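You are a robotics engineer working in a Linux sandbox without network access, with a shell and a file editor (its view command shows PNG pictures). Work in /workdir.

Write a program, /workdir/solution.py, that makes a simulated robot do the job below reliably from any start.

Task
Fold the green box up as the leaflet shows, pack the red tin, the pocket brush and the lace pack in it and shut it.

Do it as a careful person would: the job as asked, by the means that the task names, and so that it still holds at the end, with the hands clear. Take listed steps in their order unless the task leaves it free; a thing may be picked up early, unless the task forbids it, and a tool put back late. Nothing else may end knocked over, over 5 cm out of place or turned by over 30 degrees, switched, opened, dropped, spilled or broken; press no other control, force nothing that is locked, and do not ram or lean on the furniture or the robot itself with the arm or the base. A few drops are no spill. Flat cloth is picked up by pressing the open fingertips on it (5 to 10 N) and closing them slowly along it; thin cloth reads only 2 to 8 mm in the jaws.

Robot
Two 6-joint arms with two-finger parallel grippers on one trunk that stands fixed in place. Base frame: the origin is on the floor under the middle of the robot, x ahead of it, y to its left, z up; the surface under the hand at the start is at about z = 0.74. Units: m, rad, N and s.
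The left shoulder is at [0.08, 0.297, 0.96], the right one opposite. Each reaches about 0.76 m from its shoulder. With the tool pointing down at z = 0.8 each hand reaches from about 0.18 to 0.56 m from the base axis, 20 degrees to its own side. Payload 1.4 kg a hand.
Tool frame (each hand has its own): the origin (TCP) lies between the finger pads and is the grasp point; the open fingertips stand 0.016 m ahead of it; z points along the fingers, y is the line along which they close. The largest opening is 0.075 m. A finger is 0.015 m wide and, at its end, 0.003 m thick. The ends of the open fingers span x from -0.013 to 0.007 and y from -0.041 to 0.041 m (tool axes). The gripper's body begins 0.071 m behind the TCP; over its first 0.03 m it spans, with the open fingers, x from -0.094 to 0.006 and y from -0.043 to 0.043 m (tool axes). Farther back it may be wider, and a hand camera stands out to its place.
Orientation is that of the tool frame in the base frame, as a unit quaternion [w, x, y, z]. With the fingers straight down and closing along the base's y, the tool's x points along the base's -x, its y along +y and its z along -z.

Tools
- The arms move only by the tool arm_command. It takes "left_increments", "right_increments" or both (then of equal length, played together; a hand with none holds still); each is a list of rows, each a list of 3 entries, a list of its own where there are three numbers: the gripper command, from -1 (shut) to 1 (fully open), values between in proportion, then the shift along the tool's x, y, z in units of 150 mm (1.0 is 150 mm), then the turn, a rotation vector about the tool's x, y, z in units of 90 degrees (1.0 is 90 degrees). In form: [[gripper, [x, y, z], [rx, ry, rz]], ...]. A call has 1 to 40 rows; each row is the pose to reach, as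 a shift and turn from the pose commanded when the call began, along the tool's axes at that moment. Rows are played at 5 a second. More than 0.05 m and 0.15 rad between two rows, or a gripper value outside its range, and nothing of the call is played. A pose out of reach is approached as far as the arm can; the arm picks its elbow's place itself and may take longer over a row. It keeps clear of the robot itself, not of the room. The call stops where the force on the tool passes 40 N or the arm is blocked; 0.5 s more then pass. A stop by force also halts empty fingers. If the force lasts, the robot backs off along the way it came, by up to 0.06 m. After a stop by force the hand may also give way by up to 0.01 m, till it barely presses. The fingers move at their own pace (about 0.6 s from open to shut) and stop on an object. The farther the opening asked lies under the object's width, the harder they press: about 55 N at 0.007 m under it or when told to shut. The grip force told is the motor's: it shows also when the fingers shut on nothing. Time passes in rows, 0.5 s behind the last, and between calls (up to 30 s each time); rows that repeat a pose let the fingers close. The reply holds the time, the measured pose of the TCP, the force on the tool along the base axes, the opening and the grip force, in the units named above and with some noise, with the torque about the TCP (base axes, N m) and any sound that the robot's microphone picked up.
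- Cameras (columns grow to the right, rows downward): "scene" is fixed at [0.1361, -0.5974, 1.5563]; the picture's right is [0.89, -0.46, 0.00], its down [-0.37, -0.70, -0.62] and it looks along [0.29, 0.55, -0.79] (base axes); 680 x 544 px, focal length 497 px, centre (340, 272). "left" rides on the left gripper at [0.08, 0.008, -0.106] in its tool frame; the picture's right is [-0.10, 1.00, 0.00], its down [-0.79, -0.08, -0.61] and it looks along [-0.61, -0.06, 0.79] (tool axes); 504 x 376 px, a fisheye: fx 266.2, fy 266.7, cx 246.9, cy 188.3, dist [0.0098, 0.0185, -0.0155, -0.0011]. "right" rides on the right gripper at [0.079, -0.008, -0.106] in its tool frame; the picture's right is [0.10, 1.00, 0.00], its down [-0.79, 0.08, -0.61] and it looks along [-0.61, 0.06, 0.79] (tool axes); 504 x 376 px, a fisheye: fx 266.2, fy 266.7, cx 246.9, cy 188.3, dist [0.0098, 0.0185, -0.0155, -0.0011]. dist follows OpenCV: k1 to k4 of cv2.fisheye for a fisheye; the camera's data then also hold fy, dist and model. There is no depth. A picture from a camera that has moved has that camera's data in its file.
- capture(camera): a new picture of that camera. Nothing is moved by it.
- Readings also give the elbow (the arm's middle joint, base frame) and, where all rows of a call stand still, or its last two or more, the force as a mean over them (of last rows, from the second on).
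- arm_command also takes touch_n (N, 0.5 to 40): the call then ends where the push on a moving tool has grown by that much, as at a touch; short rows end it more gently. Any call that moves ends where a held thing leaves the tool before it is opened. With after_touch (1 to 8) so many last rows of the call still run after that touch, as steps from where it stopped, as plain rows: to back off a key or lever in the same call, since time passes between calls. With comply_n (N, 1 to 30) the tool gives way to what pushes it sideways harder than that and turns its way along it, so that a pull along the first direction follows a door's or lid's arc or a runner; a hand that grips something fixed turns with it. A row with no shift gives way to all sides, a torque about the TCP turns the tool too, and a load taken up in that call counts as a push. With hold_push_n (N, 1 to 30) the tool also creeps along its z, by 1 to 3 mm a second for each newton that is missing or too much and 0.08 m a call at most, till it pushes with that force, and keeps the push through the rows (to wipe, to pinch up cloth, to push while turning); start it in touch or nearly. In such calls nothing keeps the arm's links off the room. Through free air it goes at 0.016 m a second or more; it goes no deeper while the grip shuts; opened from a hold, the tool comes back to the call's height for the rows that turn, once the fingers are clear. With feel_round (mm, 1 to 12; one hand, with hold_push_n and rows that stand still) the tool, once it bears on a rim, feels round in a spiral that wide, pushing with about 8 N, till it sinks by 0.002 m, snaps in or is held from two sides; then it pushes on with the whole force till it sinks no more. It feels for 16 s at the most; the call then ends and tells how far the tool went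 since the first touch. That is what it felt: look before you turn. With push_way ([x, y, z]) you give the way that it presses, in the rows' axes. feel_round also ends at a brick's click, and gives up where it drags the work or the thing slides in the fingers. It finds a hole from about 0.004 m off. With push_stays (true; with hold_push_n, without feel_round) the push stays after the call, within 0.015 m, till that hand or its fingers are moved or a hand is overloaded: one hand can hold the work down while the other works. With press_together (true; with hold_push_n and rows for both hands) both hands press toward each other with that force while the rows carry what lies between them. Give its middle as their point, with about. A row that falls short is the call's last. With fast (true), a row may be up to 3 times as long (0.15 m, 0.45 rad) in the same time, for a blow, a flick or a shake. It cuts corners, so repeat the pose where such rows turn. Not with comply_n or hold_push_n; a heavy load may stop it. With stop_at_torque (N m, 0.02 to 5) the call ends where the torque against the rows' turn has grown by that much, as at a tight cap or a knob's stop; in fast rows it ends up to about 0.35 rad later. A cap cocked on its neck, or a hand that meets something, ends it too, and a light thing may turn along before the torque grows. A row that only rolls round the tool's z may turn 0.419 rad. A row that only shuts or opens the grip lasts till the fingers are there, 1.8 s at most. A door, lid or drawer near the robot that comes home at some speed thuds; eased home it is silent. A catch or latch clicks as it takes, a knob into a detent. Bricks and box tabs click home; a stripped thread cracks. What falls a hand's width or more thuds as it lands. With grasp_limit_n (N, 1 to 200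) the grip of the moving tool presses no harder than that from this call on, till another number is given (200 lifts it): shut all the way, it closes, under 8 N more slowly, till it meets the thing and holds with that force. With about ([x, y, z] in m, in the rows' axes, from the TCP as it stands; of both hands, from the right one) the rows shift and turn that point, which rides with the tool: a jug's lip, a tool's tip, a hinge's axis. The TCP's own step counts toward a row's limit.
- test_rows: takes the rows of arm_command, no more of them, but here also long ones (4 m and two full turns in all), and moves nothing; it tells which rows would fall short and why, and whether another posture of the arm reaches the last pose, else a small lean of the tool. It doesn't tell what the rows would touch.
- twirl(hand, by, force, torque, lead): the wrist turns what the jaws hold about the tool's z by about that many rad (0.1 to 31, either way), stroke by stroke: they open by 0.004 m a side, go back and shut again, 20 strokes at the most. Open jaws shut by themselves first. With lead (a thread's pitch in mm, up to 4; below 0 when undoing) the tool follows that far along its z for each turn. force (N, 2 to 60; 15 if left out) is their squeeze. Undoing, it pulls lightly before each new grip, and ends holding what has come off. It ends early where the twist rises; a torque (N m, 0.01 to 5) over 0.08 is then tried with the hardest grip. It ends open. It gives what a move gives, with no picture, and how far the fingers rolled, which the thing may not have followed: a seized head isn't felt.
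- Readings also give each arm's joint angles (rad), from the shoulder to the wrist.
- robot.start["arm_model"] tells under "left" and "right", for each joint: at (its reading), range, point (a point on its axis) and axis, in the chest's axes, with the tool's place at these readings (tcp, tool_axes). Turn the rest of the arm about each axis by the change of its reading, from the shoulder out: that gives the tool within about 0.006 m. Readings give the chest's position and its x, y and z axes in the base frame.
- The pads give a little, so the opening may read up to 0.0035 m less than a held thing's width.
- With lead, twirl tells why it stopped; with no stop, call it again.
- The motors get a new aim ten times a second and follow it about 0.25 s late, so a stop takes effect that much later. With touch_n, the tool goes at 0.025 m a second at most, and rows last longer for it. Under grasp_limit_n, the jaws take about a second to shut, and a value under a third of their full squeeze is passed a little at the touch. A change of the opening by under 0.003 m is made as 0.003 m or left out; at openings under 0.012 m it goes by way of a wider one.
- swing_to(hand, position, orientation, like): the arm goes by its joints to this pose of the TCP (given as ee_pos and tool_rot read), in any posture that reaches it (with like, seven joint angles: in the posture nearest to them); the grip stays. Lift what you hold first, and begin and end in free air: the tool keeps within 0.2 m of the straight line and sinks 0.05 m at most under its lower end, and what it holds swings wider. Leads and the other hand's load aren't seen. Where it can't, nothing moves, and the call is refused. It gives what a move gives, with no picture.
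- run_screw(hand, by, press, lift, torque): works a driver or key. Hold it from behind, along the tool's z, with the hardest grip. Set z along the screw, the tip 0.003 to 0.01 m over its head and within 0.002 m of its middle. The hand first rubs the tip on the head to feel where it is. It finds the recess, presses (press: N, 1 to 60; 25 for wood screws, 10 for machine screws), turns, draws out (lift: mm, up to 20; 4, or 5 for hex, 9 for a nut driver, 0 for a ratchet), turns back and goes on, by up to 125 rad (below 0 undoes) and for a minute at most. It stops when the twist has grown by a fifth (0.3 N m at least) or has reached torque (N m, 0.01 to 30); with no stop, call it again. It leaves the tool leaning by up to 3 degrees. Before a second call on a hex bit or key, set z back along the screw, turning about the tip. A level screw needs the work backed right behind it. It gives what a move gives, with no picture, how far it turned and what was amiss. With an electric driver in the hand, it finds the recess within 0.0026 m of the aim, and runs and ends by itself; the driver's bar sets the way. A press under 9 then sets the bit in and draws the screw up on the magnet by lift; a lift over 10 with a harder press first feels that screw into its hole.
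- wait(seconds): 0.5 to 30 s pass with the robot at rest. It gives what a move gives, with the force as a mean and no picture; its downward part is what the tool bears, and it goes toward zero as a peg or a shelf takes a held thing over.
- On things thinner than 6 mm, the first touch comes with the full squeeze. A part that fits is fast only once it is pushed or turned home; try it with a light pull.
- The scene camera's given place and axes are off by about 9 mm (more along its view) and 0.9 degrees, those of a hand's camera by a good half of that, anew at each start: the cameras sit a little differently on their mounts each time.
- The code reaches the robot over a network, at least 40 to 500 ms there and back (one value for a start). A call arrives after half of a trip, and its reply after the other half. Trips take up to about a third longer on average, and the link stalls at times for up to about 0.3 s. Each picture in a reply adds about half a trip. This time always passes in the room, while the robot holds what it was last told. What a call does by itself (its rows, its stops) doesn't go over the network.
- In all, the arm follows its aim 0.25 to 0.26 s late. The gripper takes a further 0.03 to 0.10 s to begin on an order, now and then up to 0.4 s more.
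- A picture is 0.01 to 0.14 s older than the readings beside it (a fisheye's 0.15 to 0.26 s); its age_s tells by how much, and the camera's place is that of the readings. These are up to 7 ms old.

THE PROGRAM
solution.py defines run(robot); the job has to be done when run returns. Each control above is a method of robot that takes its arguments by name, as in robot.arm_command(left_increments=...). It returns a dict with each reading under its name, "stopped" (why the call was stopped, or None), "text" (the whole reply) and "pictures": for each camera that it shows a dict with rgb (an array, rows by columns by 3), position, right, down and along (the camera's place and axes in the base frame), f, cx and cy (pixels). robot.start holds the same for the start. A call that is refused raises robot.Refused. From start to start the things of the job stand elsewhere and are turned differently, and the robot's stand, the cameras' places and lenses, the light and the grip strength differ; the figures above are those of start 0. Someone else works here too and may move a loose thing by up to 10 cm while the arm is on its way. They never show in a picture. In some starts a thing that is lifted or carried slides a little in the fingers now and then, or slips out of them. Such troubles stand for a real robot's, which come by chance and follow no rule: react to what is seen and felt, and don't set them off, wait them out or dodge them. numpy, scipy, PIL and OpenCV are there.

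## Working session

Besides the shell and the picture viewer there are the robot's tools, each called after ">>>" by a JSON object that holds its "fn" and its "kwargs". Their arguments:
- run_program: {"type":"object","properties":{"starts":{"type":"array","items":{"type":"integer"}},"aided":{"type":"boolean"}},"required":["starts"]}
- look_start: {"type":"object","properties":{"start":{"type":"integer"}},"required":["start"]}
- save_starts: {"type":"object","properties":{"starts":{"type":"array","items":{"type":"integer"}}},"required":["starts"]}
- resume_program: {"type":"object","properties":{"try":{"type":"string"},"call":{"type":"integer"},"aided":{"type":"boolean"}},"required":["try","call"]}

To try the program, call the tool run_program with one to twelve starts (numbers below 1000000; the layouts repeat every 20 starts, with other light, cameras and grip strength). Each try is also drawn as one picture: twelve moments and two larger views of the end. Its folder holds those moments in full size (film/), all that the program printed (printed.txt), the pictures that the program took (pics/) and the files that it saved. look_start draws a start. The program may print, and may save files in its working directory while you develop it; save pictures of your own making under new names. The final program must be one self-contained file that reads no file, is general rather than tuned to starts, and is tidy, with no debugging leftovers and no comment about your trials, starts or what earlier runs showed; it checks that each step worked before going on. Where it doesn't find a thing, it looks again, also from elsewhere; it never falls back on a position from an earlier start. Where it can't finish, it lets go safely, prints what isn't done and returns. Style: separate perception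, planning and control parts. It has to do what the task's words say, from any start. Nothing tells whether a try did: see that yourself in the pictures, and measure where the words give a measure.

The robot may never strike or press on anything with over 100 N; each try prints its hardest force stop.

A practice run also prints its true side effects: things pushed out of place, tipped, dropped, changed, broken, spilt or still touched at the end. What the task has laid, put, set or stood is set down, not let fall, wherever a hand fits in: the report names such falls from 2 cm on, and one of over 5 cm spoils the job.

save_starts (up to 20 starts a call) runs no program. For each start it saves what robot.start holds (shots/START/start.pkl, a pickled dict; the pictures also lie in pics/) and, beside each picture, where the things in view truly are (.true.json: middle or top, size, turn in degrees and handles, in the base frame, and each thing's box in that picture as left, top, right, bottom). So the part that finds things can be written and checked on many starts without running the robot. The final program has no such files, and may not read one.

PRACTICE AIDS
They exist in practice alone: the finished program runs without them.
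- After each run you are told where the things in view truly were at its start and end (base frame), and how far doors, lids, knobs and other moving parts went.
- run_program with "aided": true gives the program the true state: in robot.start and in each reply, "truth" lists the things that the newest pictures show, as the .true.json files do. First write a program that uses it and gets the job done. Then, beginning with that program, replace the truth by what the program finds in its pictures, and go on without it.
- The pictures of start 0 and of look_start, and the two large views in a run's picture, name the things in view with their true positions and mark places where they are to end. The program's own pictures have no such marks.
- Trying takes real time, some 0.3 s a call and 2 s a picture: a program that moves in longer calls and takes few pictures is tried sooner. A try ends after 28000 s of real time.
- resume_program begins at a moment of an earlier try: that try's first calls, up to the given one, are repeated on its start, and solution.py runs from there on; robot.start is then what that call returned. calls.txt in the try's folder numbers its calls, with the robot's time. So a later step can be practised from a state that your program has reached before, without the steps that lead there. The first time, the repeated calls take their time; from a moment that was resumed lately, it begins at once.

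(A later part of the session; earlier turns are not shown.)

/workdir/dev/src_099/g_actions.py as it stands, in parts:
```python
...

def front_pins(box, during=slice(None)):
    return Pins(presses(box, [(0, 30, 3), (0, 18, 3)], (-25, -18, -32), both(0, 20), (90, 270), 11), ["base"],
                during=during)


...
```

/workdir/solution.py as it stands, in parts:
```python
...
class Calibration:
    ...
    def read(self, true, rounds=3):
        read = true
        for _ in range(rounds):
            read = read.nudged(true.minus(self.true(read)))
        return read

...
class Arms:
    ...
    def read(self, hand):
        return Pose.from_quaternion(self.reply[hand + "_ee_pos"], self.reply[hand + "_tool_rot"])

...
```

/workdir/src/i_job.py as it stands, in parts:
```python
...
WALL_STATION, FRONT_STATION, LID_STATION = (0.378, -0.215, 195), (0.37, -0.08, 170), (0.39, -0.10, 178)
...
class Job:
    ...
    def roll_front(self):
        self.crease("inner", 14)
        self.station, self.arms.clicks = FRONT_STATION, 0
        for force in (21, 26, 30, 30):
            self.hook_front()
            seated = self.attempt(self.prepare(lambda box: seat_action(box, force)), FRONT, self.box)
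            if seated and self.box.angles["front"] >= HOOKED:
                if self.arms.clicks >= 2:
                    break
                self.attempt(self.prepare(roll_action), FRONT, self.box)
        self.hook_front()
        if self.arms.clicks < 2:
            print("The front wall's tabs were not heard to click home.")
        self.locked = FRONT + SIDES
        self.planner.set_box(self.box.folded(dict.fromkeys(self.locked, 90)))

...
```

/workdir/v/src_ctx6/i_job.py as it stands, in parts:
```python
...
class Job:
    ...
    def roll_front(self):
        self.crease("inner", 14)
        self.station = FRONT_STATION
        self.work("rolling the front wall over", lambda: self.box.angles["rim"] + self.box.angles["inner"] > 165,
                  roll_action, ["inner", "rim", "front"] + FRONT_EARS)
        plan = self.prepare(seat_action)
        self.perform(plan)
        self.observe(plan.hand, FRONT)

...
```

```bash
cd /workdir; cat runs/117*/log.txt | tail -14; sed -n 196,255p src/f_folds.py
```

```text
9 tip [-43.  53.] lag [-2.  5.] g43 e [-2. -0.] F4 fr90 ri36 in76 s+89 s-91 box [-1. -1.] 0
10 tip [-33.  47.] lag [-1.  5.] g34 e [-2. -1.] F6 fr90 ri40 in87 s+89 s-91 box [-1. -1.] 0
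11 tip [-21.  43.] lag [-1.  1.] g21 e [-2. -2.] F4 fr90 ri47 in103 s+89 s-91 box [-1. -1.] 0
12 tip [-8. 41.] lag [-0. -1.] g8 e [-2. -3.] F5 fr90 ri56 in122 s+89 s-91 box [-1. -1.] 0
13 tip [-4. 38.] lag [ 4. -4.] g8 e [0. 0.] F22 fr90 ri59 in120 s+89 s-91 box [-1. -5.] 0
14 tip [-2. 33.] lag [ 6. -9.] g9 e [0. 0.] F28 fr90 ri63 in116 s+89 s-92 box [-1. -5.] 0
15 tip [-3. 32.] lag [ 6. -9.] g10 e [0. 0.] F29 fr90 ri67 in113 s+89 s-92 box [-1. -5.] 0
16 tip [-3. 32.] lag [ 6. -9.] g11 e [0. 0.] F28 fr90 ri70 in110 s+89 s-91 box [-1. -5.] 0
17 tip [-3. 31.] lag [  6. -10.] g12 e [0. 0.] F29 fr90 ri75 in105 s+89 s-91 box [-1. -5.] 0
18 tip [-3. 30.] lag [  6. -10.] g12 e [0. 0.] F31 fr90 ri77 in104 s+89 s-91 box [-1. -5.] 0
  ! 644 arm_command heard: click, click
19 tip [-3. 30.] lag [  6. -10.] g13 e [0. 0.] F31 fr90 ri81 in99 s+89 s-91 box [-1. -5.] 0
20 tip [-37.  96.] lag [-1.  1.] g60 e [0. 0.] F2 fr90 ri86 in93 s+89 s-91 box [ 1. -7.] 0
666 t1632 o61 reroll l r0.36 p0.00#2 pin ~1 ~1: fr89 ri98 in89 fe+90 fe-90 TRUE ri86 | v5 0.93 at (370,-36,194) d [ 1 -7] 0.9


def click_tabs(stance):
    """Squeezes the tabs over the base to their slots, then leans the hand so that its inner finger draws them in."""
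    def pinch(gap):
        return stance.way((0, 18), 2, gap, 1, gap if gap > 10 else 0).folding(ROLLED)

    def lever(lean, squeeze, press=16):
        gap = (9.8 + 40 * math.sin(math.radians(lean))) / math.cos(math.radians(lean))
        held = stance.way(np.array([1.5, PANELS["front"].length]) + polar(40, lean - 90), lean, gap, 1, 0, (0, -press))
        held.wrench[3:] += stance.crease.R @ [0, -44 * MM * squeeze, 0]
        return held.folding(ROLLED)

    eased, free = stance.way((-3.4, 19), 0, 25).folding(ROLLED), stance.way((-6, 22), 0, 75).folding(ROLLED)
    return [Stroke([pinch(gap) for gap in (19, 15, 9.8, 9.8, 9.8, 9.8)], 5, grasp_limit_n=30),
            Stroke([lever(0, 0), lever(0, 20), lever(3, 30), lever(5, 30), lever(7, 30)], 5, until_click=True),
            Stroke([lever(lean, 45) for lean in (8, 10, 12, 13)], 5, until_click=True, grasp_limit_n=45),
            Stroke([lever(5, 20, 8), eased] + [free] * 3 + [free.backed(70)], 12, grasp_limit_n=200)]


def roll_over(stance, front, curl, inset):
    """Raises the front wall, rolls the inner wall down behind the ears and clicks its tabs home."""
    rolling = through(on_inner, stance, (90, 70, 38, 40, -28, 18), (90, 86, 36, 34, -22, 12), (90, 90, 42, 18, -10, 5),
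                      (90, 90, 50, 14, 2, 0), (90, 90, 62, 14, 2, 0), (90, 88, 74, 14, 2, 0))
    if front >= HOOKED:
        before = on_inner(stance, 90, 90, 42, 18, 0, 8)
        rising, rolling = [Stroke([before.raised(50), before])], rolling[7:]
    else:
        rising = raise_front(stance, min(curl, 25), inset)
    return [*rising, Stroke(rolling, 5, firm=10, within=18), *click_tabs(stance)]


def roll_again(stance, front):
    """Stands up a front wall that has sprung back curled, takes it between the jaws and palms its rim down."""
    def behind(up, off=0.0):
        tip = polar(PANELS["front"].length, up) - polar(11, max(up, 60)) + polar(2 + off, up - 90)
        return stance.way(tip, -30, 70, 1).folding({"front": up})

    def astride(height, lean, gap):
        return stance.way((1.5, height), lean, gap, 1).folding(ROLLED)

    def palm(lean, squeeze, press, opening=0):
        gap = (9.8 + 30 * math.sin(math.radians(lean))) / math.cos(math.radians(lean))
        held = stance.way(np.array([1.5, PANELS["front"].length]) + polar(18, lean - 90), lean, gap, 1, opening)
        held = held.pushing(-UP * press, PALM)
        held.wrench[3:] += stance.crease.R @ [0, -34 * MM * squeeze, 0]
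        return held.folding(ROLLED)

    closing = [astride(*stage) for stage in ((48, -25, 52), (48, -12, 44), (43, -4, 42), (40, 0, 34), (40, 0, 22))]
    eased, free = palm(12, 10, 24, 22), stance.way((-6, 40), 0, 60).folding(ROLLED)
    return [Stroke([behind(front, 12).backed(35), behind(front, 12)]),
            Stroke([behind(up) for up in spaced(front, 90, 10)] + closing, 5, firm=6, within=18),
            Stroke([astride(40, 0, 14)] + [palm(0, 0, 8)] * 4, 5, grasp_limit_n=30),
            Stroke([palm(0, 20, 24)] + [palm(lean, 30, 34) for lean in (3, 5, 7, 9)], 5, until_click=True),
            Stroke([palm(lean, 45, 36) for lean in (10, 12, 14, 16)], 5, until_click=True, grasp_limit_n=45),
            Stroke([eased] * 4 + [palm(6, 0, 0, 28), free, free, free.backed(60)], 12, grasp_limit_n=200)]


def lid_point(back, lid, along, off):
    """A point so many mm along the lid and off its outside, in the frame of the back wall's crease."""
```

```bash
cd /workdir && python3 - <<'E'
p='src/i_job.py'; s=open(p).read()
s=s.replace("        self.station, self.arms.clicks = FRONT_STATION, 0\n","        self.station = FRONT_STATION\n")
open(p,'w').write(s)
p='src/f_folds.py'; s=open(p).read()
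s=s.replace('''    """Stands up a front wall that has sprung back curled, takes it between the jaws and palms its rim down."""''','''    """Stands up a front wall that has sprung back curled and takes it between the jaws.

    The gripper's body presses on the rim while the hand leans, which leaves the rim room to come down flat.
    """''')
open(p,'w').write(s)
E
cat src/*.py > solution.py; python3 -m py_compile solution.py; awk 'length>120' solution.py | head; python3 -m pyflakes solution.py 2>&1 | head; grep -n "need" src/*.py; cat dev/q9.py; (timeout 400 python3 dev/q9.py 2>&1 | tail -24)
```

```text
python3.13: No module named pyflakes
src/e_planning.py:76:    def __init__(self, options, touched, folds=None, during=slice(None), need=9.0):
src/e_planning.py:77:        self.options, self.touched, self.folds, self.during, self.need = options, touched, folds or {}, during, need
src/e_planning.py:223:                    rating = min(rating, steady) if pin else rating - option.pins.need
src/i_job.py:63:        """A coarse pose of the blank from the scene picture, or if need be from the hands' pictures too."""
src/i_job.py:125:        """Takes a near look at the goods' board, searching the table for it if need be."""
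src/i_job.py:134:        """Looks at the box from two sides, and from more if need be, until its model fits the pictures.
src/i_job.py:231:        """Slides the box to a pose by one of its standing sides, in stages if need be."""
src/i_job.py:254:        """Plans an action, first sliding the box to a better place for it if that is needed and possible."""
import sys; sys.argv=sys.argv[:1]
exec(open('/workdir/dev/dry.py').read())
ang=dict.fromkeys(SIDES+FRONT_EARS+BACK_EARS,90)|{'front':52,'rim':35,'inner':75}
J=Dry(19); box=Box(Pose.planar(.37,-.08,.74,170)).folded(ang)
o=reroll_action(box).options[6]
for w in (o.strokes[0].ways[0],o.strokes[1].ways[3],o.strokes[1].ways[-1],o.strokes[-2].ways[-1]):
    for h in HANDS:
        p=Posture(h,J.arms.command(h,w)); print(h,np.degrees(p.joints),'%.2f'%p.margin,end='   ')
    print()
for k in range(20):
    J=Dry(k); J.station=FRONT_STATION; P=J.planner; P.set_box(J.box.folded(ang))
    here=next(P.places(J.station_pose()),J.box.pose); P.set_box(Box(here,J.box.angles)); A=reroll_action(J.box); best=(0,None,None); t=time.time()
    for n,pose in enumerate(itertools.islice(P.places(J.station_pose()),500)):
        p=P.plan(A,max(best[0],.05),pose,enough=.85)
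        if p: best=(p.worth,p.hand,pstr(pose),n)
        if best[0]>=.7: break
    print(k,pstr(here),best,'%.0fs'%(time.time()-t),flush=True)
left [-36.   25.1 133.3 -17.7 -11.5 142.2] -0.42   right [  57.6   66.5   49.8   79.9  -36.8 -114.7] 0.06   
left [-41.6  31.9 124.  -16.1  -8.  137.8] -0.35   right [  53.4   56.3   72.    64.9  -37.9 -119.8] -0.03   
left [-49.1  38.6 108.5   9.9  16.8 144.1] -0.46   right [  49.5   40.1  104.8   19.6  -23.5 -123.6] -0.10   
left [-52.5  55.2 104.2  30.9  31.1 146.1] -0.49   right [  46.9   44.6  123.1    3.2  -12.9 -121.3] -0.06   
0 (370,-80,170) (0.7424184874630441, 'left', '(370,-60,202)', 201) 3s
1 (370,-80,170) (0.7424184874630441, 'left', '(370,-60,202)', 201) 3s
2 (370,-80,170) (0.6531406994132373, 'left', '(370,0,194)', 176) 3s
3 (370,-80,170) (0.7424184874630441, 'left', '(370,-60,202)', 201) 3s
4 (370,-80,170) (0.7424184874630441, 'left', '(370,-60,202)', 184) 3s
5 (370,-80,170) (0.714866396203072, 'left', '(370,20,194)', 327) 5s
6 (370,-160,10) (0.7915185143766897, 'right', '(355,-160,354)', 6) 1s
7 (370,-80,170) (0.7424184874630441, 'left', '(370,-60,202)', 200) 3s
8 (370,-80,170) (0.7424184874630441, 'left', '(370,-60,202)', 201) 3s
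9 (370,-80,170) (0.6824647755670695, 'left', '(370,-100,202)', 152) 8s
10 (370,-100,170) (0.13359375730333334, 'left', '(355,-200,186)', 151) 5s
11 (370,-80,170) (0.7359621679628042, 'left', '(385,-100,210)', 196) 5s
12 (370,-80,170) (0.7424184874630441, 'left', '(370,-60,202)', 201) 3s
13 (370,-80,170) (0.7424184874630441, 'left', '(370,-60,202)', 185) 3s
14 (370,-80,170) (0.593006391027009, 'left', '(370,-160,194)', 152) 3s
15 (370,-80,170) (0.7424184874630441, 'left', '(370,-60,202)', 201) 3s
16 (370,-80,170) (0.7424184874630441, 'left', '(370,-60,202)', 201) 3s
17 (370,-80,170) (0.7424184874630441, 'left', '(370,-60,202)', 178) 3s
18 (370,-80,170) (0.6824647755670695, 'left', '(370,-100,202)', 125) 6s
19 (370,-80,170) (0.3970356607020086, 'left', '(370,-120,194)', 102) 4s
```

```bash
cd /workdir && grep -n "Pins(" -A2 src/*.py; sed -n 70,80p src/e_planning.py; sed -n 200,235p src/e_planning.py; sed -n 252,285p src/i_job.py
```

```text
src/g_actions.py:83:    pins = Pins(presses(box, spots, (25, 45), both(0, 25), SPINS, 7)
src/g_actions.py-84-                + presses(box, [(0, 180, 3), (0, 250, 3)], (-25, -45), both(0, 25), SPINS, 7), FRONT + ["lid"])
src/g_actions.py-85-    grips = [(tilt, Stance(box.crease(name, up * 8), spin, tilt - up * 90)) for spin in (0, 180)
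--
src/g_actions.py:100:    return Pins(presses(box, [(0, 30, 3), (0, 18, 3)], (-25, -18, -32), both(0, 20), (90, 270), 11), ["base"],
src/g_actions.py-101-                during=slice(1, -3))
src/g_actions.py-102-
--
src/g_actions.py:131:    return Pins(presses(box, [(0, y, 3) for y in (5, -10, 20)], (25, 32, 18), both(0, 15), SPINS, 12),
src/g_actions.py-132-                ["base"], folds)
src/g_actions.py-133-
--
src/g_actions.py:158:    pins = {side: Pins(presses(box, spots[side], (70, 64, 76), both(0, 20), (90, 270), 16, 3), FRONT,
src/g_actions.py-159-                       {"back": 90, "lid": 55}, slice(2, 5)) for side in spots}
src/g_actions.py-160-    options = [Option(abs(tilt) / 150 + abs(along) / 200, shut, Stance(box.crease("back", along), spin, tilt),
        return self.make(*self.arguments)


class Pins:
    """Options for steadying the box with the other hand, `during` some strokes that bring it to `folds`."""

    def __init__(self, options, touched, folds=None, during=slice(None), need=9.0):
        self.options, self.touched, self.folds, self.during, self.need = options, touched, folds or {}, during, need


class Action:
            if rating <= floor:
                break
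        return rating

    def with_box(self, box):
        planner = copy.copy(self)
        planner.set_box(box)
        return planner

    def plan(self, action, least=0.0, pose=None, enough=np.inf):
        """The best way to do an action, or None; with `pose`, as if the box stood there."""
        planner, shift = self, None
        if pose:
            planner, shift = self.with_box(Box(pose, self.box.angles)), pose @ self.box.pose.inverse()
        best, worth = None, -np.inf
        for option in sorted(action.options, key=lambda option: option.penalty):
            for hand in action.hands:
                floor = max(worth + option.penalty, least)
                if floor >= 1 or best and best.rating >= enough:
                    return best
                rating, pin = planner.rate(hand, option.strokes, action.touched, None, floor, shift), None
                if rating > floor and option.pins:
                    steady, pin = planner.beside(hand, option, floor, shift)
                    rating = min(rating, steady) if pin else rating - option.pins.need
                if rating > floor:
                    best, worth = Plan(action, hand, option, pin, rating), rating - option.penalty
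        return best

    def beside(self, hand, option, floor, shift):
        """The best pin for the other hand that stays clear of a move, with its rating."""
        pins = option.pins
        ways = [way for stroke in option.strokes[pins.during] for way in stroke.ways]
        ways = ways[::max(1, len(ways) // 5)] + [stroke.ways[-1] for stroke in option.strokes[pins.during]]
        partner = self.balls(hand, *[way.moved(shift) if shift else way for way in ways])
        planner, best, worth = self.with_box(self.box.folded(pins.folds)), (0.0, None), -np.inf
        for pin in sorted(pins.options, key=lambda option: option.penalty):

    def prepare(self, make, avoid=()):
        """Plans an action, first sliding the box to a better place for it if that is needed and possible."""
        def fresh():
            action = make(self.box)
            for index in avoid:
                action.options[index % len(action.options)].penalty += 0.3
            return action

        for _ in range(2):
            action = fresh()
            plan = self.planner.plan(action, 0.05)
            best, goal = plan.worth + 0.1 if plan else -np.inf, None
            if best >= COMFORT + 0.1 or not handles(self.box):
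                break
            for pose in itertools.islice(self.planner.places(self.station_pose()), 500):
                there = self.planner.plan(action, max(best, 0.2), pose, enough=0.85)
                if there and there.worth > best:
                    best, goal = there.worth, pose
                if best >= COMFORT + 0.2:
                    break
            if goal is None:
                break
            self.slide(goal)
        else:
            plan = self.planner.plan(fresh(), 0.05)
        if plan is None:
            raise Failure("neither hand can reach to %s" % action.name)
        return plan

    def work(self, what, done, make, hinges, tries=7):
        """Repeats an action, differently if it did not help, until it has had its effect."""
        failed = {}
        for _ in range(tries):
```

```bash
cd /workdir && python3 - <<'E'
p='src/e_planning.py'; s=open(p).read()
s=s.replace(", during=slice(None), need=9.0):",", during=slice(None)):").replace("self.during, self.need = options, touched, folds or {}, during, need","self.during = options, touched, folds or {}, during")
s=s.replace("if pin else rating - option.pins.need","if pin else -np.inf")
open(p,'w').write(s)
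E
cat src/*.py > solution.py; python3 -m py_compile solution.py; awk 'length>120' solution.py | head
python3 - <<'E'
import ast,re
s=open('/workdir/solution.py').read(); t=ast.parse(s)
for n in ast.walk(t):
    if isinstance(n,(ast.FunctionDef,ast.ClassDef)) and len(re.findall(r'\b%s\b'%n.name,s))<2: print('unused',n.name)
for n in t.body:
    if isinstance(n,ast.Assign):
        for m in ast.walk(n.targets[0]):
            if isinstance(m,ast.Name) and len(re.findall(r'\b%s\b'%m.id,s))<2: print('unused',m.id)
E
timeout 300 python3 dev/dry.py 6 2>&1 | tail -5; rm -rf dev/src_118; cp -r src dev/src_118; cp solution.py dev/solution_118.py
```

```text
unused run
unused __matmul__
unused __call__
6 cal12 pry9 swi9 dra9 (378,-215,15) pry5 dra9 (378,-175,15) swiL7 pre9 pre9 | dra6 (393,-275,23) ear8 ear6 dra9 (378,-215,359) ear7 ear9 | pry4 rol9 sea9 | dra9 (390,-160,354) dra9 (390,-180,2) pryL7 swiL8 dra8 (390,-120,2) pryL7 swiL8 folL9 pryL9 swiL8 folL9 | lifL5 dra7 (450,0,354) raiL9 | redl7 pocl7 rake rake FAIL the lace pack is out of reach 49s rows 2310
```

>>> {"fn": "run_program", "kwargs": {"starts": [240,242,247,249,253,254,256,257,259,246,250,243]}}

```text
start 240: the program ran to its end; ended at 2078 s after 948 calls; force stops 0; side effects: none; picture: runs/118_start240/film.png
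truly, at the start (base frame, m): green box middle [0.463, -0.123, 0.741], turned 157.0 degrees; red tin middle [0.521, 0.194, 0.757], turned 31.0 degrees; green box inside top [0.462, -0.125, 0.743], turned 157.0 degrees; pocket brush middle [0.478, 0.267, 0.758], turned 31.0 degrees; lace pack middle [0.437, 0.335, 0.756], turned 31.0 degrees; green box right side middle [0.351, -0.077, 0.741], turned to -0.0 degrees (shut 90.0, open 0.0); green box right back ear middle [0.31, -0.176, 0.741], turned to 0.0 degrees (shut 90.0, open 0.0); goods board middle [0.483, 0.258, 0.744], turned 31.0 degrees; green box right front ear middle [0.393, 0.022, 0.741], turned to -0.0 degrees (shut 90.0, open 0.0); green box back wall middle [0.42, -0.226, 0.741], turned to -0.0 degrees (shut 90.0, open 0.0); green box front wall middle [0.506, -0.021, 0.741], turned to -0.0 degrees (shut 90.0, open 0.0); green box right lid wing middle [0.277, -0.284, 0.741], turned to 0.0 degrees (shut 90.0, open 0.0); green box wall top middle [0.518, 0.009, 0.741], turned to -0.0 degrees (shut 90.0, open 0.0); green box inner wall middle [0.53, 0.038, 0.741], turned to -0.0 degrees (shut 90.0, open 0.0); green box lid middle [0.379, -0.323, 0.741], turned to 0.0 degrees (shut 90.0, open 0.0); green box left side middle [0.574, -0.17, 0.741], turned to 0.0 degrees (shut 90.0, open 0.0)
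truly, at the end (base frame, m): green box middle [0.388, -0.088, 0.741], turned -168.0 degrees; goods board middle [0.483, 0.258, 0.744], turned 31.0 degrees
truly, parts that move: green box right side turns from 90 (shut) to 0 (open) degrees: -0 at the start, -0 to 155.5 on the way, 90 at the end; green box right back ear turns from 90 (shut) to 0 (open) degrees: 0 at the start, -55.1 to 151.7 on the way, 89.5 at the end; green box right front ear turns from 90 (shut) to 0 (open) degrees: -0 at the start, -54.8 to 151.2 on the way, 89.6 at the end; green box back wall turns from 90 (shut) to 0 (open) degrees: -0 at the start, -0.6 to 90.4 on the way, 87.8 at the end; green box front wall turns from 90 (shut) to 0 (open) degrees: -0 at the start, -2.3 to 90.5 on the way, 89.5 at the end; green box right lid wing turns from 90 (shut) to 0 (open) degrees: 0 at the start, 0 to 156.2 on the way, 92.3 at the end; green box wall top turns from 90 (shut) to 0 (open) degrees: -0 at the start, -4.8 to 98.2 on the way, 94.2 at the end; green box inner wall turns from 90 (shut) to 0 (open) degrees: -0 at the start, -0 to 110.1 on the way, 85 at the end

start 242: the program ran to its end; ended at 1935 s after 891 calls; force stops 0; side effects: none; picture: runs/118_start242/film.png
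truly, at the start (base frame, m): green box middle [0.414, -0.163, 0.741], turned 143.0 degrees; red tin middle [0.558, 0.245, 0.757], turned 114.0 degrees; green box inside top [0.413, -0.164, 0.743], turned 143.0 degrees; pocket brush middle [0.48, 0.21, 0.758], turned 114.0 degrees; lace pack middle [0.407, 0.178, 0.756], turned 114.0 degrees; green box right side middle [0.318, -0.09, 0.741], turned to -0.0 degrees (shut 90.0, open 0.0); green box right back ear middle [0.253, -0.175, 0.741], turned to 0.0 degrees (shut 90.0, open 0.0); green box back wall middle [0.347, -0.251, 0.741], turned to -0.0 degrees (shut 90.0, open 0.0); green box right front ear middle [0.384, -0.004, 0.741], turned to -0.0 degrees (shut 90.0, open 0.0); goods board middle [0.489, 0.214, 0.744], turned 114.0 degrees; green box front wall middle [0.481, -0.075, 0.741], turned to -0.0 degrees (shut 90.0, open 0.0); green box right lid wing middle [0.193, -0.271, 0.741], turned to 0.0 degrees (shut 90.0, open 0.0); green box wall top middle [0.501, -0.049, 0.741], turned to -0.0 degrees (shut 90.0, open 0.0); green box lid middle [0.282, -0.335, 0.741], turned to 0.0 degrees (shut 90.0, open 0.0); green box left side middle [0.51, -0.236, 0.741], turned to 0.0 degrees (shut 90.0, open 0.0); green box inner wall middle [0.52, -0.024, 0.741], turned to -0.0 degrees (shut 90.0, open 0.0)
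truly, at the end (base frame, m): goods board middle [0.489, 0.214, 0.744], turned 114.0 degrees
truly, parts that move: green box right side turns from 90 (shut) to 0 (open) degrees: -0 at the start, -0 to 154.9 on the way, 90.3 at the end; green box right back ear turns from 90 (shut) to 0 (open) degrees: 0 at the start, -52.5 to 151.5 on the way, 89.5 at the end; green box back wall turns from 90 (shut) to 0 (open) degrees: -0 at the start, -1 to 90.4 on the way, 87.8 at the end; green box right front ear turns from 90 (shut) to 0 (open) degrees: -0 at the start, -52.2 to 150.9 on the way, 89.6 at the end; green box front wall turns from 90 (shut) to 0 (open) degrees: -0 at the start, -1.1 to 90.5 on the way, 89.5 at the end; green box right lid wing turns from 90 (shut) to 0 (open) degrees: 0 at the start, 0 to 156 on the way, 92.8 at the end; green box wall top turns from 90 (shut) to 0 (open) degrees: -0 at the start, -3.2 to 98.1 on the way, 91.2 at the end; green box lid turns from 90 (shut) to 0 (open) degrees: 0 at the start, -0.6 to 91.6 on the way, 91.6 at the end

start 247: the program ran to its end; ended at 1957 s after 878 calls; force stops 0; side effects: none; picture: runs/118_start247/film.png
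truly, at the start (base frame, m): green box middle [0.417, -0.069, 0.741], turned 163.0 degrees; red tin middle [0.513, 0.316, 0.757], turned -138.0 degrees; green box inside top [0.416, -0.071, 0.743], turned 163.0 degrees; pocket brush middle [0.57, 0.253, 0.758], turned -138.0 degrees; lace pack middle [0.623, 0.193, 0.756], turned -138.0 degrees; green box right back ear middle [0.27, -0.137, 0.741], turned to 0.0 degrees (shut 90.0, open 0.0); green box right side middle [0.301, -0.034, 0.741], turned to -0.0 degrees (shut 90.0, open 0.0); green box back wall middle [0.385, -0.175, 0.741], turned to -0.0 degrees (shut 90.0, open 0.0); green box right lid wing middle [0.249, -0.248, 0.741], turned to 0.0 degrees (shut 90.0, open 0.0); green box right front ear middle [0.332, 0.069, 0.741], turned to -0.0 degrees (shut 90.0, open 0.0); green box lid middle [0.355, -0.276, 0.741], turned to 0.0 degrees (shut 90.0, open 0.0); green box front wall middle [0.449, 0.037, 0.741], turned to -0.0 degrees (shut 90.0, open 0.0); green box left back ear middle [0.501, -0.207, 0.741], turned to 0.0 degrees (shut 90.0, open 0.0); green box left side middle [0.532, -0.104, 0.741], turned to 0.0 degrees (shut 90.0, open 0.0); green box wall top middle [0.458, 0.068, 0.741], turned to -0.0 degrees (shut 90.0, open 0.0); green box inner wall middle [0.467, 0.099, 0.741], turned to -0.0 degrees (shut 90.0, open 0.0)
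truly, at the end (base frame, m): green box middle [0.384, -0.148, 0.741], turned 173.0 degrees; green box inside top [0.384, -0.149, 0.743], turned 173.0 degrees; green box right back ear middle [0.313, -0.218, 0.77], turned to 89.5 degrees (shut 90.0, open 0.0); green box back wall middle [0.374, -0.23, 0.771], turned to 87.8 degrees (shut 90.0, open 0.0); green box right lid wing middle [0.298, -0.141, 0.778], turned to 93.5 degrees (shut 90.0, open 0.0)
truly, parts that move: green box right back ear turns from 90 (shut) to 0 (open) degrees: 0 at the start, -38.3 to 151.6 on the way, 89.5 at the end; green box right side turns from 90 (shut) to 0 (open) degrees: -0 at the start, -0 to 150.8 on the way, 90.1 at the end; green box back wall turns from 90 (shut) to 0 (open) degrees: -0 at the start, -0.6 to 90.4 on the way, 87.8 at the end; green box right lid wing turns from 90 (shut) to 0 (open) degrees: 0 at the start, 0 to 157.3 on the way, 93.5 at the end; green box right front ear turns from 90 (shut) to 0 (open) degrees: -0 at the start, -37.9 to 151 on the way, 89.6 at the end; green box lid turns from 90 (shut) to 0 (open) degrees: 0 at the start, -0.5 to 91.5 on the way, 91.5 at the end; green box front wall turns from 90 (shut) to 0 (open) degrees: -0 at the start, -1.6 to 90.5 on the way, 89.5 at the end; green box left back ear turns from 90 (shut) to 0 (open) degrees: 0 at the start, -23.4 to 151.3 on the way, 89.5 at the end

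start 249: the program ran to its end; ended at 2197 s after 989 calls; force stops 0; side effects: none; picture: runs/118_start249/film.png
truly, at the start (base frame, m): green box middle [0.337, -0.175, 0.741], turned 155.0 degrees; red tin middle [0.486, 0.283, 0.757], turned 175.0 degrees; green box inside top [0.337, -0.177, 0.743], turned 155.0 degrees; pocket brush middle [0.478, 0.198, 0.758], turned 175.0 degrees; lace pack middle [0.471, 0.119, 0.756], turned 175.0 degrees; green box right side middle [0.229, -0.123, 0.741], turned to -0.0 degrees (shut 90.0, open 0.0); green box front wall middle [0.385, -0.075, 0.741], turned to -0.0 degrees (shut 90.0, open 0.0); green box right front ear middle [0.275, -0.026, 0.741], turned to -0.0 degrees (shut 90.0, open 0.0); green box wall top middle [0.399, -0.046, 0.741], turned to -0.0 degrees (shut 90.0, open 0.0); green box back wall middle [0.29, -0.275, 0.741], turned to -0.0 degrees (shut 90.0, open 0.0); green box inner wall middle [0.413, -0.017, 0.741], turned to -0.0 degrees (shut 90.0, open 0.0); green box right back ear middle [0.182, -0.221, 0.741], turned to 0.0 degrees (shut 90.0, open 0.0); green box left side middle [0.446, -0.227, 0.741], turned to -0.0 degrees (shut 90.0, open 0.0); green box left front ear middle [0.493, -0.13, 0.741], turned to -0.0 degrees (shut 90.0, open 0.0); green box left back ear middle [0.4, -0.324, 0.741], turned to 0.0 degrees (shut 90.0, open 0.0); green box lid middle [0.244, -0.371, 0.741], turned to 0.0 degrees (shut 90.0, open 0.0)
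truly, at the end (base frame, m): green box inside top [0.381, -0.099, 0.743], turned -174.0 degrees; goods board middle [0.479, 0.208, 0.744], turned 175.0 degrees; green box right back ear middle [0.327, -0.181, 0.771], turned to 89.5 degrees (shut 90.0, open 0.0)
truly, parts that move: green box right side turns from 90 (shut) to 0 (open) degrees: -0 at the start, -0 to 155.1 on the way, 89.8 at the end; green box front wall turns from 90 (shut) to 0 (open) degrees: -0 at the start, -2.4 to 90.5 on the way, 89.5 at the end; green box right front ear turns from 90 (shut) to 0 (open) degrees: -0 at the start, -53.1 to 151 on the way, 89.6 at the end; green box wall top turns from 90 (shut) to 0 (open) degrees: -0 at the start, -4.9 to 97.5 on the way, 94.4 at the end; green box back wall turns from 90 (shut) to 0 (open) degrees: -0 at the start, -1.1 to 90.4 on the way, 87.8 at the end; green box inner wall turns from 90 (shut) to 0 (open) degrees: -0 at the start, -0 to 109 on the way, 84.8 at the end; green box right back ear turns from 90 (shut) to 0 (open) degrees: 0 at the start, -53.4 to 151.4 on the way, 89.5 at the end; green box left side turns from 90 (shut) to 0 (open) degrees: -0 at the start, -0 to 153.2 on the way, 90.1 at the end

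start 253: the program ran to its end; ended at 2119 s after 893 calls; force stops 0; side effects: none; picture: runs/118_start253/film.png
truly, at the start (base frame, m): green box middle [0.419, -0.118, 0.741], turned -178.0 degrees; red tin middle [0.454, 0.15, 0.757], turned -89.0 degrees; green box inside top [0.419, -0.12, 0.743], turned -178.0 degrees; pocket brush middle [0.539, 0.151, 0.758], turned -89.0 degrees; lace pack middle [0.619, 0.152, 0.756], turned -89.0 degrees; green box right side middle [0.299, -0.123, 0.741], turned to -0.0 degrees (shut 90.0, open 0.0); green box right front ear middle [0.294, -0.016, 0.741], turned to -0.0 degrees (shut 90.0, open 0.0); green box right back ear middle [0.303, -0.231, 0.741], turned to 0.0 degrees (shut 90.0, open 0.0); green box front wall middle [0.414, -0.007, 0.741], turned to -0.0 degrees (shut 90.0, open 0.0); green box wall top middle [0.413, 0.025, 0.741], turned to -0.0 degrees (shut 90.0, open 0.0); green box back wall middle [0.424, -0.229, 0.741], turned to -0.0 degrees (shut 90.0, open 0.0); green box inner wall middle [0.412, 0.057, 0.741], turned to -0.0 degrees (shut 90.0, open 0.0); green box left side middle [0.54, -0.113, 0.741], turned to 0.0 degrees (shut 90.0, open 0.0); green box left front ear middle [0.535, -0.005, 0.741], turned to -0.0 degrees (shut 90.0, open 0.0); green box right lid wing middle [0.319, -0.342, 0.741], turned to 0.0 degrees (shut 90.0, open 0.0); green box left back ear middle [0.544, -0.22, 0.741], turned to 0.0 degrees (shut 90.0, open 0.0)
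truly, at the end (base frame, m): 
truly, parts that move: green box right side turns from 90 (shut) to 0 (open) degrees: -0 at the start, -0 to 155.3 on the way, 90.1 at the end; green box right front ear turns from 90 (shut) to 0 (open) degrees: -0 at the start, -53.9 to 150.6 on the way, 89.6 at the end; green box right back ear turns from 90 (shut) to 0 (open) degrees: 0 at the start, -54.2 to 150.7 on the way, 89.5 at the end; green box front wall turns from 90 (shut) to 0 (open) degrees: -0 at the start, -0.1 to 90.5 on the way, 89.5 at the end; green box wall top turns from 90 (shut) to 0 (open) degrees: -0 at the start, -0.2 to 97.7 on the way, 93.9 at the end; green box back wall turns from 90 (shut) to 0 (open) degrees: -0 at the start, -1.5 to 90.4 on the way, 87.8 at the end; green box inner wall turns from 90 (shut) to 0 (open) degrees: -0 at the start, -0 to 109.4 on the way, 85.4 at the end; green box left side turns from 90 (shut) to 0 (open) degrees: 0 at the start, 0 to 150.2 on the way, 90.1 at the end

start 254: the program ran to its end; ended at 237 s after 124 calls; force stops 0; side effects: none; picture: runs/118_start254/film.png
truly, at the start (base frame, m): green box middle [0.362, -0.159, 0.741], turned 175.0 degrees; red tin middle [0.261, 0.217, 0.757], turned -117.0 degrees; green box inside top [0.362, -0.161, 0.743], turned 175.0 degrees; pocket brush middle [0.337, 0.178, 0.758], turned -117.0 degrees; lace pack middle [0.408, 0.142, 0.756], turned -117.0 degrees; green box back wall middle [0.352, -0.269, 0.741], turned to -0.0 degrees (shut 90.0, open 0.0); green box right side middle [0.242, -0.148, 0.741], turned to -0.0 degrees (shut 90.0, open 0.0); green box front wall middle [0.373, -0.049, 0.741], turned to -0.0 degrees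 (shut 90.0, open 0.0); green box left side middle [0.482, -0.171, 0.741], turned to 0.0 degrees (shut 90.0, open 0.0); green box right back ear middle [0.232, -0.255, 0.741], turned to 0.0 degrees (shut 90.0, open 0.0); green box left back ear middle [0.472, -0.278, 0.741], turned to 0.0 degrees (shut 90.0, open 0.0); green box wall top middle [0.376, -0.017, 0.741], turned to -0.0 degrees (shut 90.0, open 0.0); green box right front ear middle [0.252, -0.041, 0.741], turned to -0.0 degrees (shut 90.0, open 0.0); green box left front ear middle [0.492, -0.063, 0.741], turned to -0.0 degrees (shut 90.0, open 0.0); goods board middle [0.328, 0.183, 0.744], turned -117.0 degrees; green box inner wall middle [0.379, 0.015, 0.741], turned to -0.0 degrees (shut 90.0, open 0.0)
truly, at the end (base frame, m): green box middle [0.362, -0.159, 0.741], turned 175.0 degrees; red tin middle [0.261, 0.217, 0.757], turned -117.0 degrees; green box inside top [0.362, -0.161, 0.743], turned 175.0 degrees; pocket brush middle [0.337, 0.178, 0.758], turned -117.0 degrees; lace pack middle [0.408, 0.142, 0.756], turned -117.0 degrees; goods board middle [0.328, 0.183, 0.744], turned -117.0 degrees; green box right lid wing middle [0.233, -0.368, 0.741], turned to 0.0 degrees (shut 90.0, open 0.0); green box lid flap middle [0.332, -0.475, 0.741], turned to 0.0 degrees (shut 90.0, open 0.0)
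truly, parts that move: green box back wall turns from 90 (shut) to 0 (open) degrees: -0 at the start, -0 to -0 on the way, -0 at the end; green box right side turns from 90 (shut) to 0 (open) degrees: -0 at the start, -0 to -0 on the way, -0 at the end; green box front wall turns from 90 (shut) to 0 (open) degrees: -0 at the start, -0 to -0 on the way, -0 at the end; green box left side turns from 90 (shut) to 0 (open) degrees: 0 at the start, 0 to 0 on the way, 0 at the end; green box right back ear turns from 90 (shut) to 0 (open) degrees: 0 at the start, 0 to 0 on the way, 0 at the end; green box left back ear turns from 90 (shut) to 0 (open) degrees: 0 at the start, 0 to 0 on the way, 0 at the end; green box wall top turns from 90 (shut) to 0 (open) degrees: -0 at the start, -0 to -0 on the way, -0 at the end; green box right front ear turns from 90 (shut) to 0 (open) degrees: -0 at the start, -0 to -0 on the way, -0 at the end
Stopped: the flat box cannot be made out. Not done: finding the box, sides up, ears in, front wall, flap and wings, back wall, packing, shutting.

start 256: the program ran to its end; ended at 1861 s after 853 calls; force stops 0; side effects: none; picture: runs/118_start256/film.png
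truly, at the start (base frame, m): green box middle [0.397, -0.063, 0.741], turned -143.0 degrees; red tin middle [0.366, 0.227, 0.757], turned -99.0 degrees; green box inside top [0.398, -0.064, 0.743], turned -143.0 degrees; pocket brush middle [0.45, 0.213, 0.758], turned -99.0 degrees; lace pack middle [0.529, 0.199, 0.756], turned -99.0 degrees; green box right front ear middle [0.236, -0.051, 0.741], turned to -0.0 degrees (shut 90.0, open 0.0); green box right side middle [0.301, -0.136, 0.741], turned to -0.0 degrees (shut 90.0, open 0.0); green box front wall middle [0.33, 0.025, 0.741], turned to -0.0 degrees (shut 90.0, open 0.0); green box wall top middle [0.31, 0.051, 0.741], turned to -0.0 degrees (shut 90.0, open 0.0); goods board middle [0.44, 0.214, 0.744], turned -99.0 degrees; green box inner wall middle [0.291, 0.076, 0.741], turned to 0.0 degrees (shut 90.0, open 0.0); green box left front ear middle [0.427, 0.096, 0.741], turned to -0.0 degrees (shut 90.0, open 0.0); green box right back ear middle [0.367, -0.222, 0.741], turned to 0.0 degrees (shut 90.0, open 0.0); green box back wall middle [0.464, -0.151, 0.741], turned to -0.0 degrees (shut 90.0, open 0.0); green box left side middle [0.493, 0.01, 0.741], turned to -0.0 degrees (shut 90.0, open 0.0); green box left back ear middle [0.558, -0.075, 0.741], turned to 0.0 degrees (shut 90.0, open 0.0)
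truly, at the end (base frame, m): green box middle [0.383, -0.095, 0.741], turned -175.0 degrees; goods board middle [0.44, 0.214, 0.744], turned -99.0 degrees
truly, parts that move: green box right front ear turns from 90 (shut) to 0 (open) degrees: -0 at the start, -60.8 to 150.8 on the way, 89.6 at the end; green box right side turns from 90 (shut) to 0 (open) degrees: -0 at the start, -0 to 157.4 on the way, 90.2 at the end; green box front wall turns from 90 (shut) to 0 (open) degrees: -0 at the start, -1.8 to 90.5 on the way, 89.5 at the end; green box wall top turns from 90 (shut) to 0 (open) degrees: -0 at the start, -4.2 to 98.1 on the way, 94.5 at the end; green box inner wall turns from 90 (shut) to 0 (open) degrees: 0 at the start, 0 to 110.9 on the way, 84.8 at the end; green box left front ear turns from 90 (shut) to 0 (open) degrees: -0 at the start, -65.1 to 151.6 on the way, 89.6 at the end; green box right back ear turns from 90 (shut) to 0 (open) degrees: 0 at the start, -61 to 149.9 on the way, 89.5 at the end; green box back wall turns from 90 (shut) to 0 (open) degrees: -0 at the start, -0.3 to 90.4 on the way, 87.8 at the end

start 257: the program ran to its end; ended at 1955 s after 898 calls; force stops 0; side effects: none; picture: runs/118_start257/film.png
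truly, at the start (base frame, m): green box middle [0.404, -0.183, 0.741], turned 153.0 degrees; red tin middle [0.671, 0.175, 0.757], turned 103.0 degrees; green box inside top [0.404, -0.185, 0.743], turned 153.0 degrees; pocket brush middle [0.588, 0.155, 0.758], turned 103.0 degrees; lace pack middle [0.51, 0.137, 0.756], turned 103.0 degrees; green box right side middle [0.297, -0.127, 0.741], turned to -0.0 degrees (shut 90.0, open 0.0); green box right front ear middle [0.347, -0.032, 0.741], turned to -0.0 degrees (shut 90.0, open 0.0); green box right back ear middle [0.248, -0.223, 0.741], turned to 0.0 degrees (shut 90.0, open 0.0); green box front wall middle [0.455, -0.085, 0.741], turned to -0.0 degrees (shut 90.0, open 0.0); green box back wall middle [0.353, -0.281, 0.741], turned to -0.0 degrees (shut 90.0, open 0.0); green box wall top middle [0.47, -0.056, 0.741], turned to -0.0 degrees (shut 90.0, open 0.0); green box inner wall middle [0.485, -0.028, 0.741], turned to -0.0 degrees (shut 90.0, open 0.0); green box right lid wing middle [0.206, -0.328, 0.741], turned to 0.0 degrees (shut 90.0, open 0.0); green box left side middle [0.511, -0.239, 0.741], turned to -0.0 degrees (shut 90.0, open 0.0); green box lid middle [0.304, -0.375, 0.741], turned to -0.0 degrees (shut 90.0, open 0.0); green box left front ear middle [0.561, -0.143, 0.741], turned to -0.0 degrees (shut 90.0, open 0.0)
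truly, at the end (base frame, m): green box middle [0.385, -0.094, 0.741], turned -174.0 degrees; green box inside top [0.385, -0.096, 0.743], turned -174.0 degrees; green box right back ear middle [0.332, -0.179, 0.771], turned to 89.5 degrees (shut 90.0, open 0.0)
truly, parts that move: green box right side turns from 90 (shut) to 0 (open) degrees: -0 at the start, -0 to 158 on the way, 89.9 at the end; green box right front ear turns from 90 (shut) to 0 (open) degrees: -0 at the start, -63.2 to 151.2 on the way, 90 at the end; green box right back ear turns from 90 (shut) to 0 (open) degrees: 0 at the start, -63.5 to 150.8 on the way, 89.5 at the end; green box front wall turns from 90 (shut) to 0 (open) degrees: -0 at the start, -1.8 to 90.5 on the way, 89.5 at the end; green box back wall turns from 90 (shut) to 0 (open) degrees: -0 at the start, -0.6 to 90.4 on the way, 87.8 at the end; green box wall top turns from 90 (shut) to 0 (open) degrees: -0 at the start, -4.2 to 98.1 on the way, 94 at the end; green box inner wall turns from 90 (shut) to 0 (open) degrees: -0 at the start, -0 to 110 on the way, 85.2 at the end; green box right lid wing turns from 90 (shut) to 0 (open) degrees: 0 at the start, 0 to 159.8 on the way, 94.7 at the end

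start 259: the program ran to its end; ended at 2059 s after 941 calls; force stops 0; side effects: none; picture: runs/118_start259/film.png
truly, at the start (base frame, m): green box middle [0.313, -0.161, 0.741], turned -167.0 degrees; red tin middle [0.386, 0.136, 0.757], turned 92.0 degrees; green box inside top [0.313, -0.163, 0.743], turned -167.0 degrees; pocket brush middle [0.301, 0.133, 0.758], turned 92.0 degrees; lace pack middle [0.221, 0.131, 0.756], turned 92.0 degrees; goods board middle [0.311, 0.134, 0.744], turned 92.0 degrees; green box left side middle [0.431, -0.135, 0.741], turned to 0.0 degrees (shut 90.0, open 0.0); green box back wall middle [0.337, -0.269, 0.741], turned to -0.0 degrees (shut 90.0, open 0.0); green box inner wall middle [0.275, 0.01, 0.741], turned to -0.0 degrees (shut 90.0, open 0.0); green box left back ear middle [0.454, -0.24, 0.741], turned to 0.0 degrees (shut 90.0, open 0.0); green box wall top middle [0.282, -0.021, 0.741], turned to -0.0 degrees (shut 90.0, open 0.0); green box front wall middle [0.289, -0.053, 0.741], turned to -0.0 degrees (shut 90.0, open 0.0); green box right side middle [0.195, -0.187, 0.741], turned to -0.0 degrees (shut 90.0, open 0.0); green box left front ear middle [0.407, -0.03, 0.741], turned to -0.0 degrees (shut 90.0, open 0.0); green box right back ear middle [0.219, -0.292, 0.741], turned to 0.0 degrees (shut 90.0, open 0.0); green box lid middle [0.36, -0.372, 0.741], turned to 0.0 degrees (shut 90.0, open 0.0)
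truly, at the end (base frame, m): goods board middle [0.311, 0.134, 0.744], turned 92.0 degrees
truly, parts that move: green box left side turns from 90 (shut) to 0 (open) degrees: 0 at the start, 0 to 157.8 on the way, 90.3 at the end; green box back wall turns from 90 (shut) to 0 (open) degrees: -0 at the start, -0.3 to 90.4 on the way, 87.8 at the end; green box inner wall turns from 90 (shut) to 0 (open) degrees: -0 at the start, -0 to 110.2 on the way, 85.2 at the end; green box left back ear turns from 90 (shut) to 0 (open) degrees: 0 at the start, -61.7 to 151.5 on the way, 89.5 at the end; green box wall top turns from 90 (shut) to 0 (open) degrees: -0 at the start, -3.1 to 97.2 on the way, 94.1 at the end; green box front wall turns from 90 (shut) to 0 (open) degrees: -0 at the start, -1.1 to 90.5 on the way, 89.5 at the end; green box right side turns from 90 (shut) to 0 (open) degrees: -0 at the start, -0 to 159.6 on the way, 90 at the end; green box left front ear turns from 90 (shut) to 0 (open) degrees: -0 at the start, -61.4 to 151 on the way, 89.6 at the end

start 246: the program ran to its end; ended at 1987 s after 868 calls; force stops 0; side effects: none; picture: runs/118_start246/film.png
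truly, at the start (base frame, m): green box middle [0.394, -0.192, 0.741], turned -4.0 degrees; red tin middle [0.238, 0.274, 0.757], turned -96.0 degrees; green box inside top [0.395, -0.19, 0.743], turned -4.0 degrees; pocket brush middle [0.323, 0.265, 0.758], turned -96.0 degrees; lace pack middle [0.402, 0.256, 0.756], turned -96.0 degrees; green box left back ear middle [0.281, -0.077, 0.741], turned to 0.0 degrees (shut 90.0, open 0.0); green box left lid wing middle [0.299, 0.034, 0.741], turned to 0.0 degrees (shut 90.0, open 0.0); goods board middle [0.313, 0.266, 0.744], turned -96.0 degrees; green box left side middle [0.274, -0.184, 0.741], turned to -0.0 degrees (shut 90.0, open 0.0); green box back wall middle [0.401, -0.081, 0.741], turned to -0.0 degrees (shut 90.0, open 0.0); green box lid middle [0.408, 0.024, 0.741], turned to 0.0 degrees (shut 90.0, open 0.0); green box lid flap middle [0.414, 0.125, 0.741], turned to 0.0 degrees (shut 90.0, open 0.0); green box left front ear middle [0.268, -0.292, 0.741], turned to -0.0 degrees (shut 90.0, open 0.0); green box right back ear middle [0.521, -0.092, 0.741], turned to 0.0 degrees (shut 90.0, open 0.0); green box right lid wing middle [0.517, 0.021, 0.741], turned to 0.0 degrees (shut 90.0, open 0.0); green box front wall middle [0.388, -0.303, 0.741], turned to -0.0 degrees (shut 90.0, open 0.0)
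truly, at the end (base frame, m): goods board middle [0.313, 0.266, 0.744], turned -96.0 degrees; green box back wall middle [0.427, 0.168, 0.771], turned to 88.9 degrees (shut 90.0, open 0.0); green box left lid wing middle [0.323, 0.114, 0.774], turned to 91.8 degrees (shut 90.0, open 0.0); green box left side middle [0.317, 0.112, 0.771], turned to 89.6 degrees (shut 90.0, open 0.0); green box lid middle [0.407, 0.094, 0.796], turned to 93.5 degrees (shut 90.0, open 0.0)
truly, parts that move: green box left back ear turns from 90 (shut) to 0 (open) degrees: 0 at the start, -29.5 to 151 on the way, 89.5 at the end; green box left lid wing turns from 90 (shut) to 0 (open) degrees: 0 at the start, 0 to 155.8 on the way, 91.8 at the end; green box left side turns from 90 (shut) to 0 (open) degrees: -0 at the start, -0 to 148.6 on the way, 89.6 at the end; green box back wall turns from 90 (shut) to 0 (open) degrees: -0 at the start, -0.6 to 90.4 on the way, 88.9 at the end; green box lid turns from 90 (shut) to 0 (open) degrees: 0 at the start, -0.6 to 93.5 on the way, 93.5 at the end; green box lid flap turns from 90 (shut) to 0 (open) degrees: 0 at the start, 0 to 123.3 on the way, 86.5 at the end; green box left front ear turns from 90 (shut) to 0 (open) degrees: -0 at the start, -29.1 to 151.1 on the way, 89.6 at the end; green box right back ear turns from 90 (shut) to 0 (open) degrees: 0 at the start, -26 to 151.3 on the way, 89.6 at the end

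start 250: the program ran to its end; ended at 1971 s after 886 calls; force stops 0; side effects: none; picture: runs/118_start250/film.png
truly, at the start (base frame, m): green box middle [0.285, -0.21, 0.741], turned -163.0 degrees; red tin middle [0.405, 0.219, 0.757], turned 135.0 degrees; green box inside top [0.285, -0.212, 0.743], turned -163.0 degrees; pocket brush middle [0.344, 0.159, 0.758], turned 135.0 degrees; lace pack middle [0.287, 0.103, 0.756], turned 135.0 degrees; goods board middle [0.351, 0.166, 0.744], turned 135.0 degrees; green box left side middle [0.4, -0.175, 0.741], turned to 0.0 degrees (shut 90.0, open 0.0); green box left back ear middle [0.431, -0.278, 0.741], turned to 0.0 degrees (shut 90.0, open 0.0); green box back wall middle [0.317, -0.316, 0.741], turned to -0.0 degrees (shut 90.0, open 0.0); green box left front ear middle [0.369, -0.072, 0.741], turned to -0.0 degrees (shut 90.0, open 0.0); green box front wall middle [0.253, -0.104, 0.741], turned to -0.0 degrees (shut 90.0, open 0.0); green box wall top middle [0.243, -0.073, 0.741], turned to -0.0 degrees (shut 90.0, open 0.0); green box right side middle [0.169, -0.245, 0.741], turned to -0.0 degrees (shut 90.0, open 0.0); green box inner wall middle [0.234, -0.042, 0.741], turned to -0.0 degrees (shut 90.0, open 0.0); green box right back ear middle [0.201, -0.348, 0.741], turned to 0.0 degrees (shut 90.0, open 0.0); green box right front ear middle [0.138, -0.142, 0.741], turned to -0.0 degrees (shut 90.0, open 0.0)
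truly, at the end (base frame, m): goods board middle [0.351, 0.166, 0.744], turned 135.0 degrees
truly, parts that move: green box left side turns from 90 (shut) to 0 (open) degrees: 0 at the start, 0 to 149 on the way, 89.9 at the end; green box left back ear turns from 90 (shut) to 0 (open) degrees: 0 at the start, -30.8 to 151.6 on the way, 89.5 at the end; green box back wall turns from 90 (shut) to 0 (open) degrees: -0 at the start, -0.8 to 90.4 on the way, 87.8 at the end; green box left front ear turns from 90 (shut) to 0 (open) degrees: -0 at the start, -30.4 to 150.4 on the way, 89.6 at the end; green box front wall turns from 90 (shut) to 0 (open) degrees: -0 at the start, -1.3 to 90.5 on the way, 89.5 at the end; green box wall top turns from 90 (shut) to 0 (open) degrees: -0 at the start, -3.4 to 97.4 on the way, 93.9 at the end; green box right side turns from 90 (shut) to 0 (open) degrees: -0 at the start, -0 to 154.5 on the way, 89.7 at the end; green box inner wall turns from 90 (shut) to 0 (open) degrees: -0 at the start, -0 to 110.1 on the way, 85.4 at the end

start 243: the program ran to its end; ended at 2021 s after 883 calls; force stops 1, the hardest at 40 N; side effects: none; picture: runs/118_start243/film.png
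truly, at the start (base frame, m): green box middle [0.519, -0.041, 0.741], turned 143.0 degrees; red tin middle [0.589, 0.327, 0.757], turned 96.0 degrees; green box inside top [0.518, -0.042, 0.743], turned 143.0 degrees; pocket brush middle [0.504, 0.319, 0.758], turned 96.0 degrees; lace pack middle [0.424, 0.311, 0.756], turned 96.0 degrees; green box right back ear middle [0.358, -0.054, 0.741], turned to 0.0 degrees (shut 90.0, open 0.0); green box right lid wing middle [0.3, -0.151, 0.741], turned to 0.0 degrees (shut 90.0, open 0.0); green box right side middle [0.423, 0.032, 0.741], turned to -0.0 degrees (shut 90.0, open 0.0); green box back wall middle [0.453, -0.129, 0.741], turned to -0.0 degrees (shut 90.0, open 0.0); green box lid middle [0.39, -0.214, 0.741], turned to 0.0 degrees (shut 90.0, open 0.0); green box right front ear middle [0.488, 0.118, 0.741], turned to -0.0 degrees (shut 90.0, open 0.0); goods board middle [0.514, 0.32, 0.744], turned 96.0 degrees; green box lid flap middle [0.329, -0.294, 0.741], turned to 0.0 degrees (shut 90.0, open 0.0); green box left lid wing middle [0.475, -0.282, 0.741], turned to 0.0 degrees (shut 90.0, open 0.0); green box left back ear middle [0.551, -0.199, 0.741], turned to 0.0 degrees (shut 90.0, open 0.0); green box front wall middle [0.586, 0.048, 0.741], turned to -0.0 degrees (shut 90.0, open 0.0)
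truly, at the end (base frame, m): green box inside top [0.384, -0.04, 0.743], turned -159.0 degrees; goods board middle [0.514, 0.32, 0.744], turned 96.0 degrees
truly, parts that move: green box right back ear turns from 90 (shut) to 0 (open) degrees: 0 at the start, -68.7 to 149.7 on the way, 89.5 at the end; green box right lid wing turns from 90 (shut) to 0 (open) degrees: 0 at the start, 0 to 158.9 on the way, 93.8 at the end; green box right side turns from 90 (shut) to 0 (open) degrees: -0 at the start, -0 to 159.5 on the way, 90.1 at the end; green box back wall turns from 90 (shut) to 0 (open) degrees: -0 at the start, -0.4 to 90.4 on the way, 88 at the end; green box lid turns from 90 (shut) to 0 (open) degrees: 0 at the start, -0.6 to 94.5 on the way, 94.5 at the end; green box right front ear turns from 90 (shut) to 0 (open) degrees: -0 at the start, -68.4 to 144.5 on the way, 89.6 at the end; green box lid flap turns from 90 (shut) to 0 (open) degrees: 0 at the start, 0 to 124.4 on the way, 85.3 at the end; green box left lid wing turns from 90 (shut) to 0 (open) degrees: 0 at the start, 0 to 155 on the way, 91.8 at the end
```

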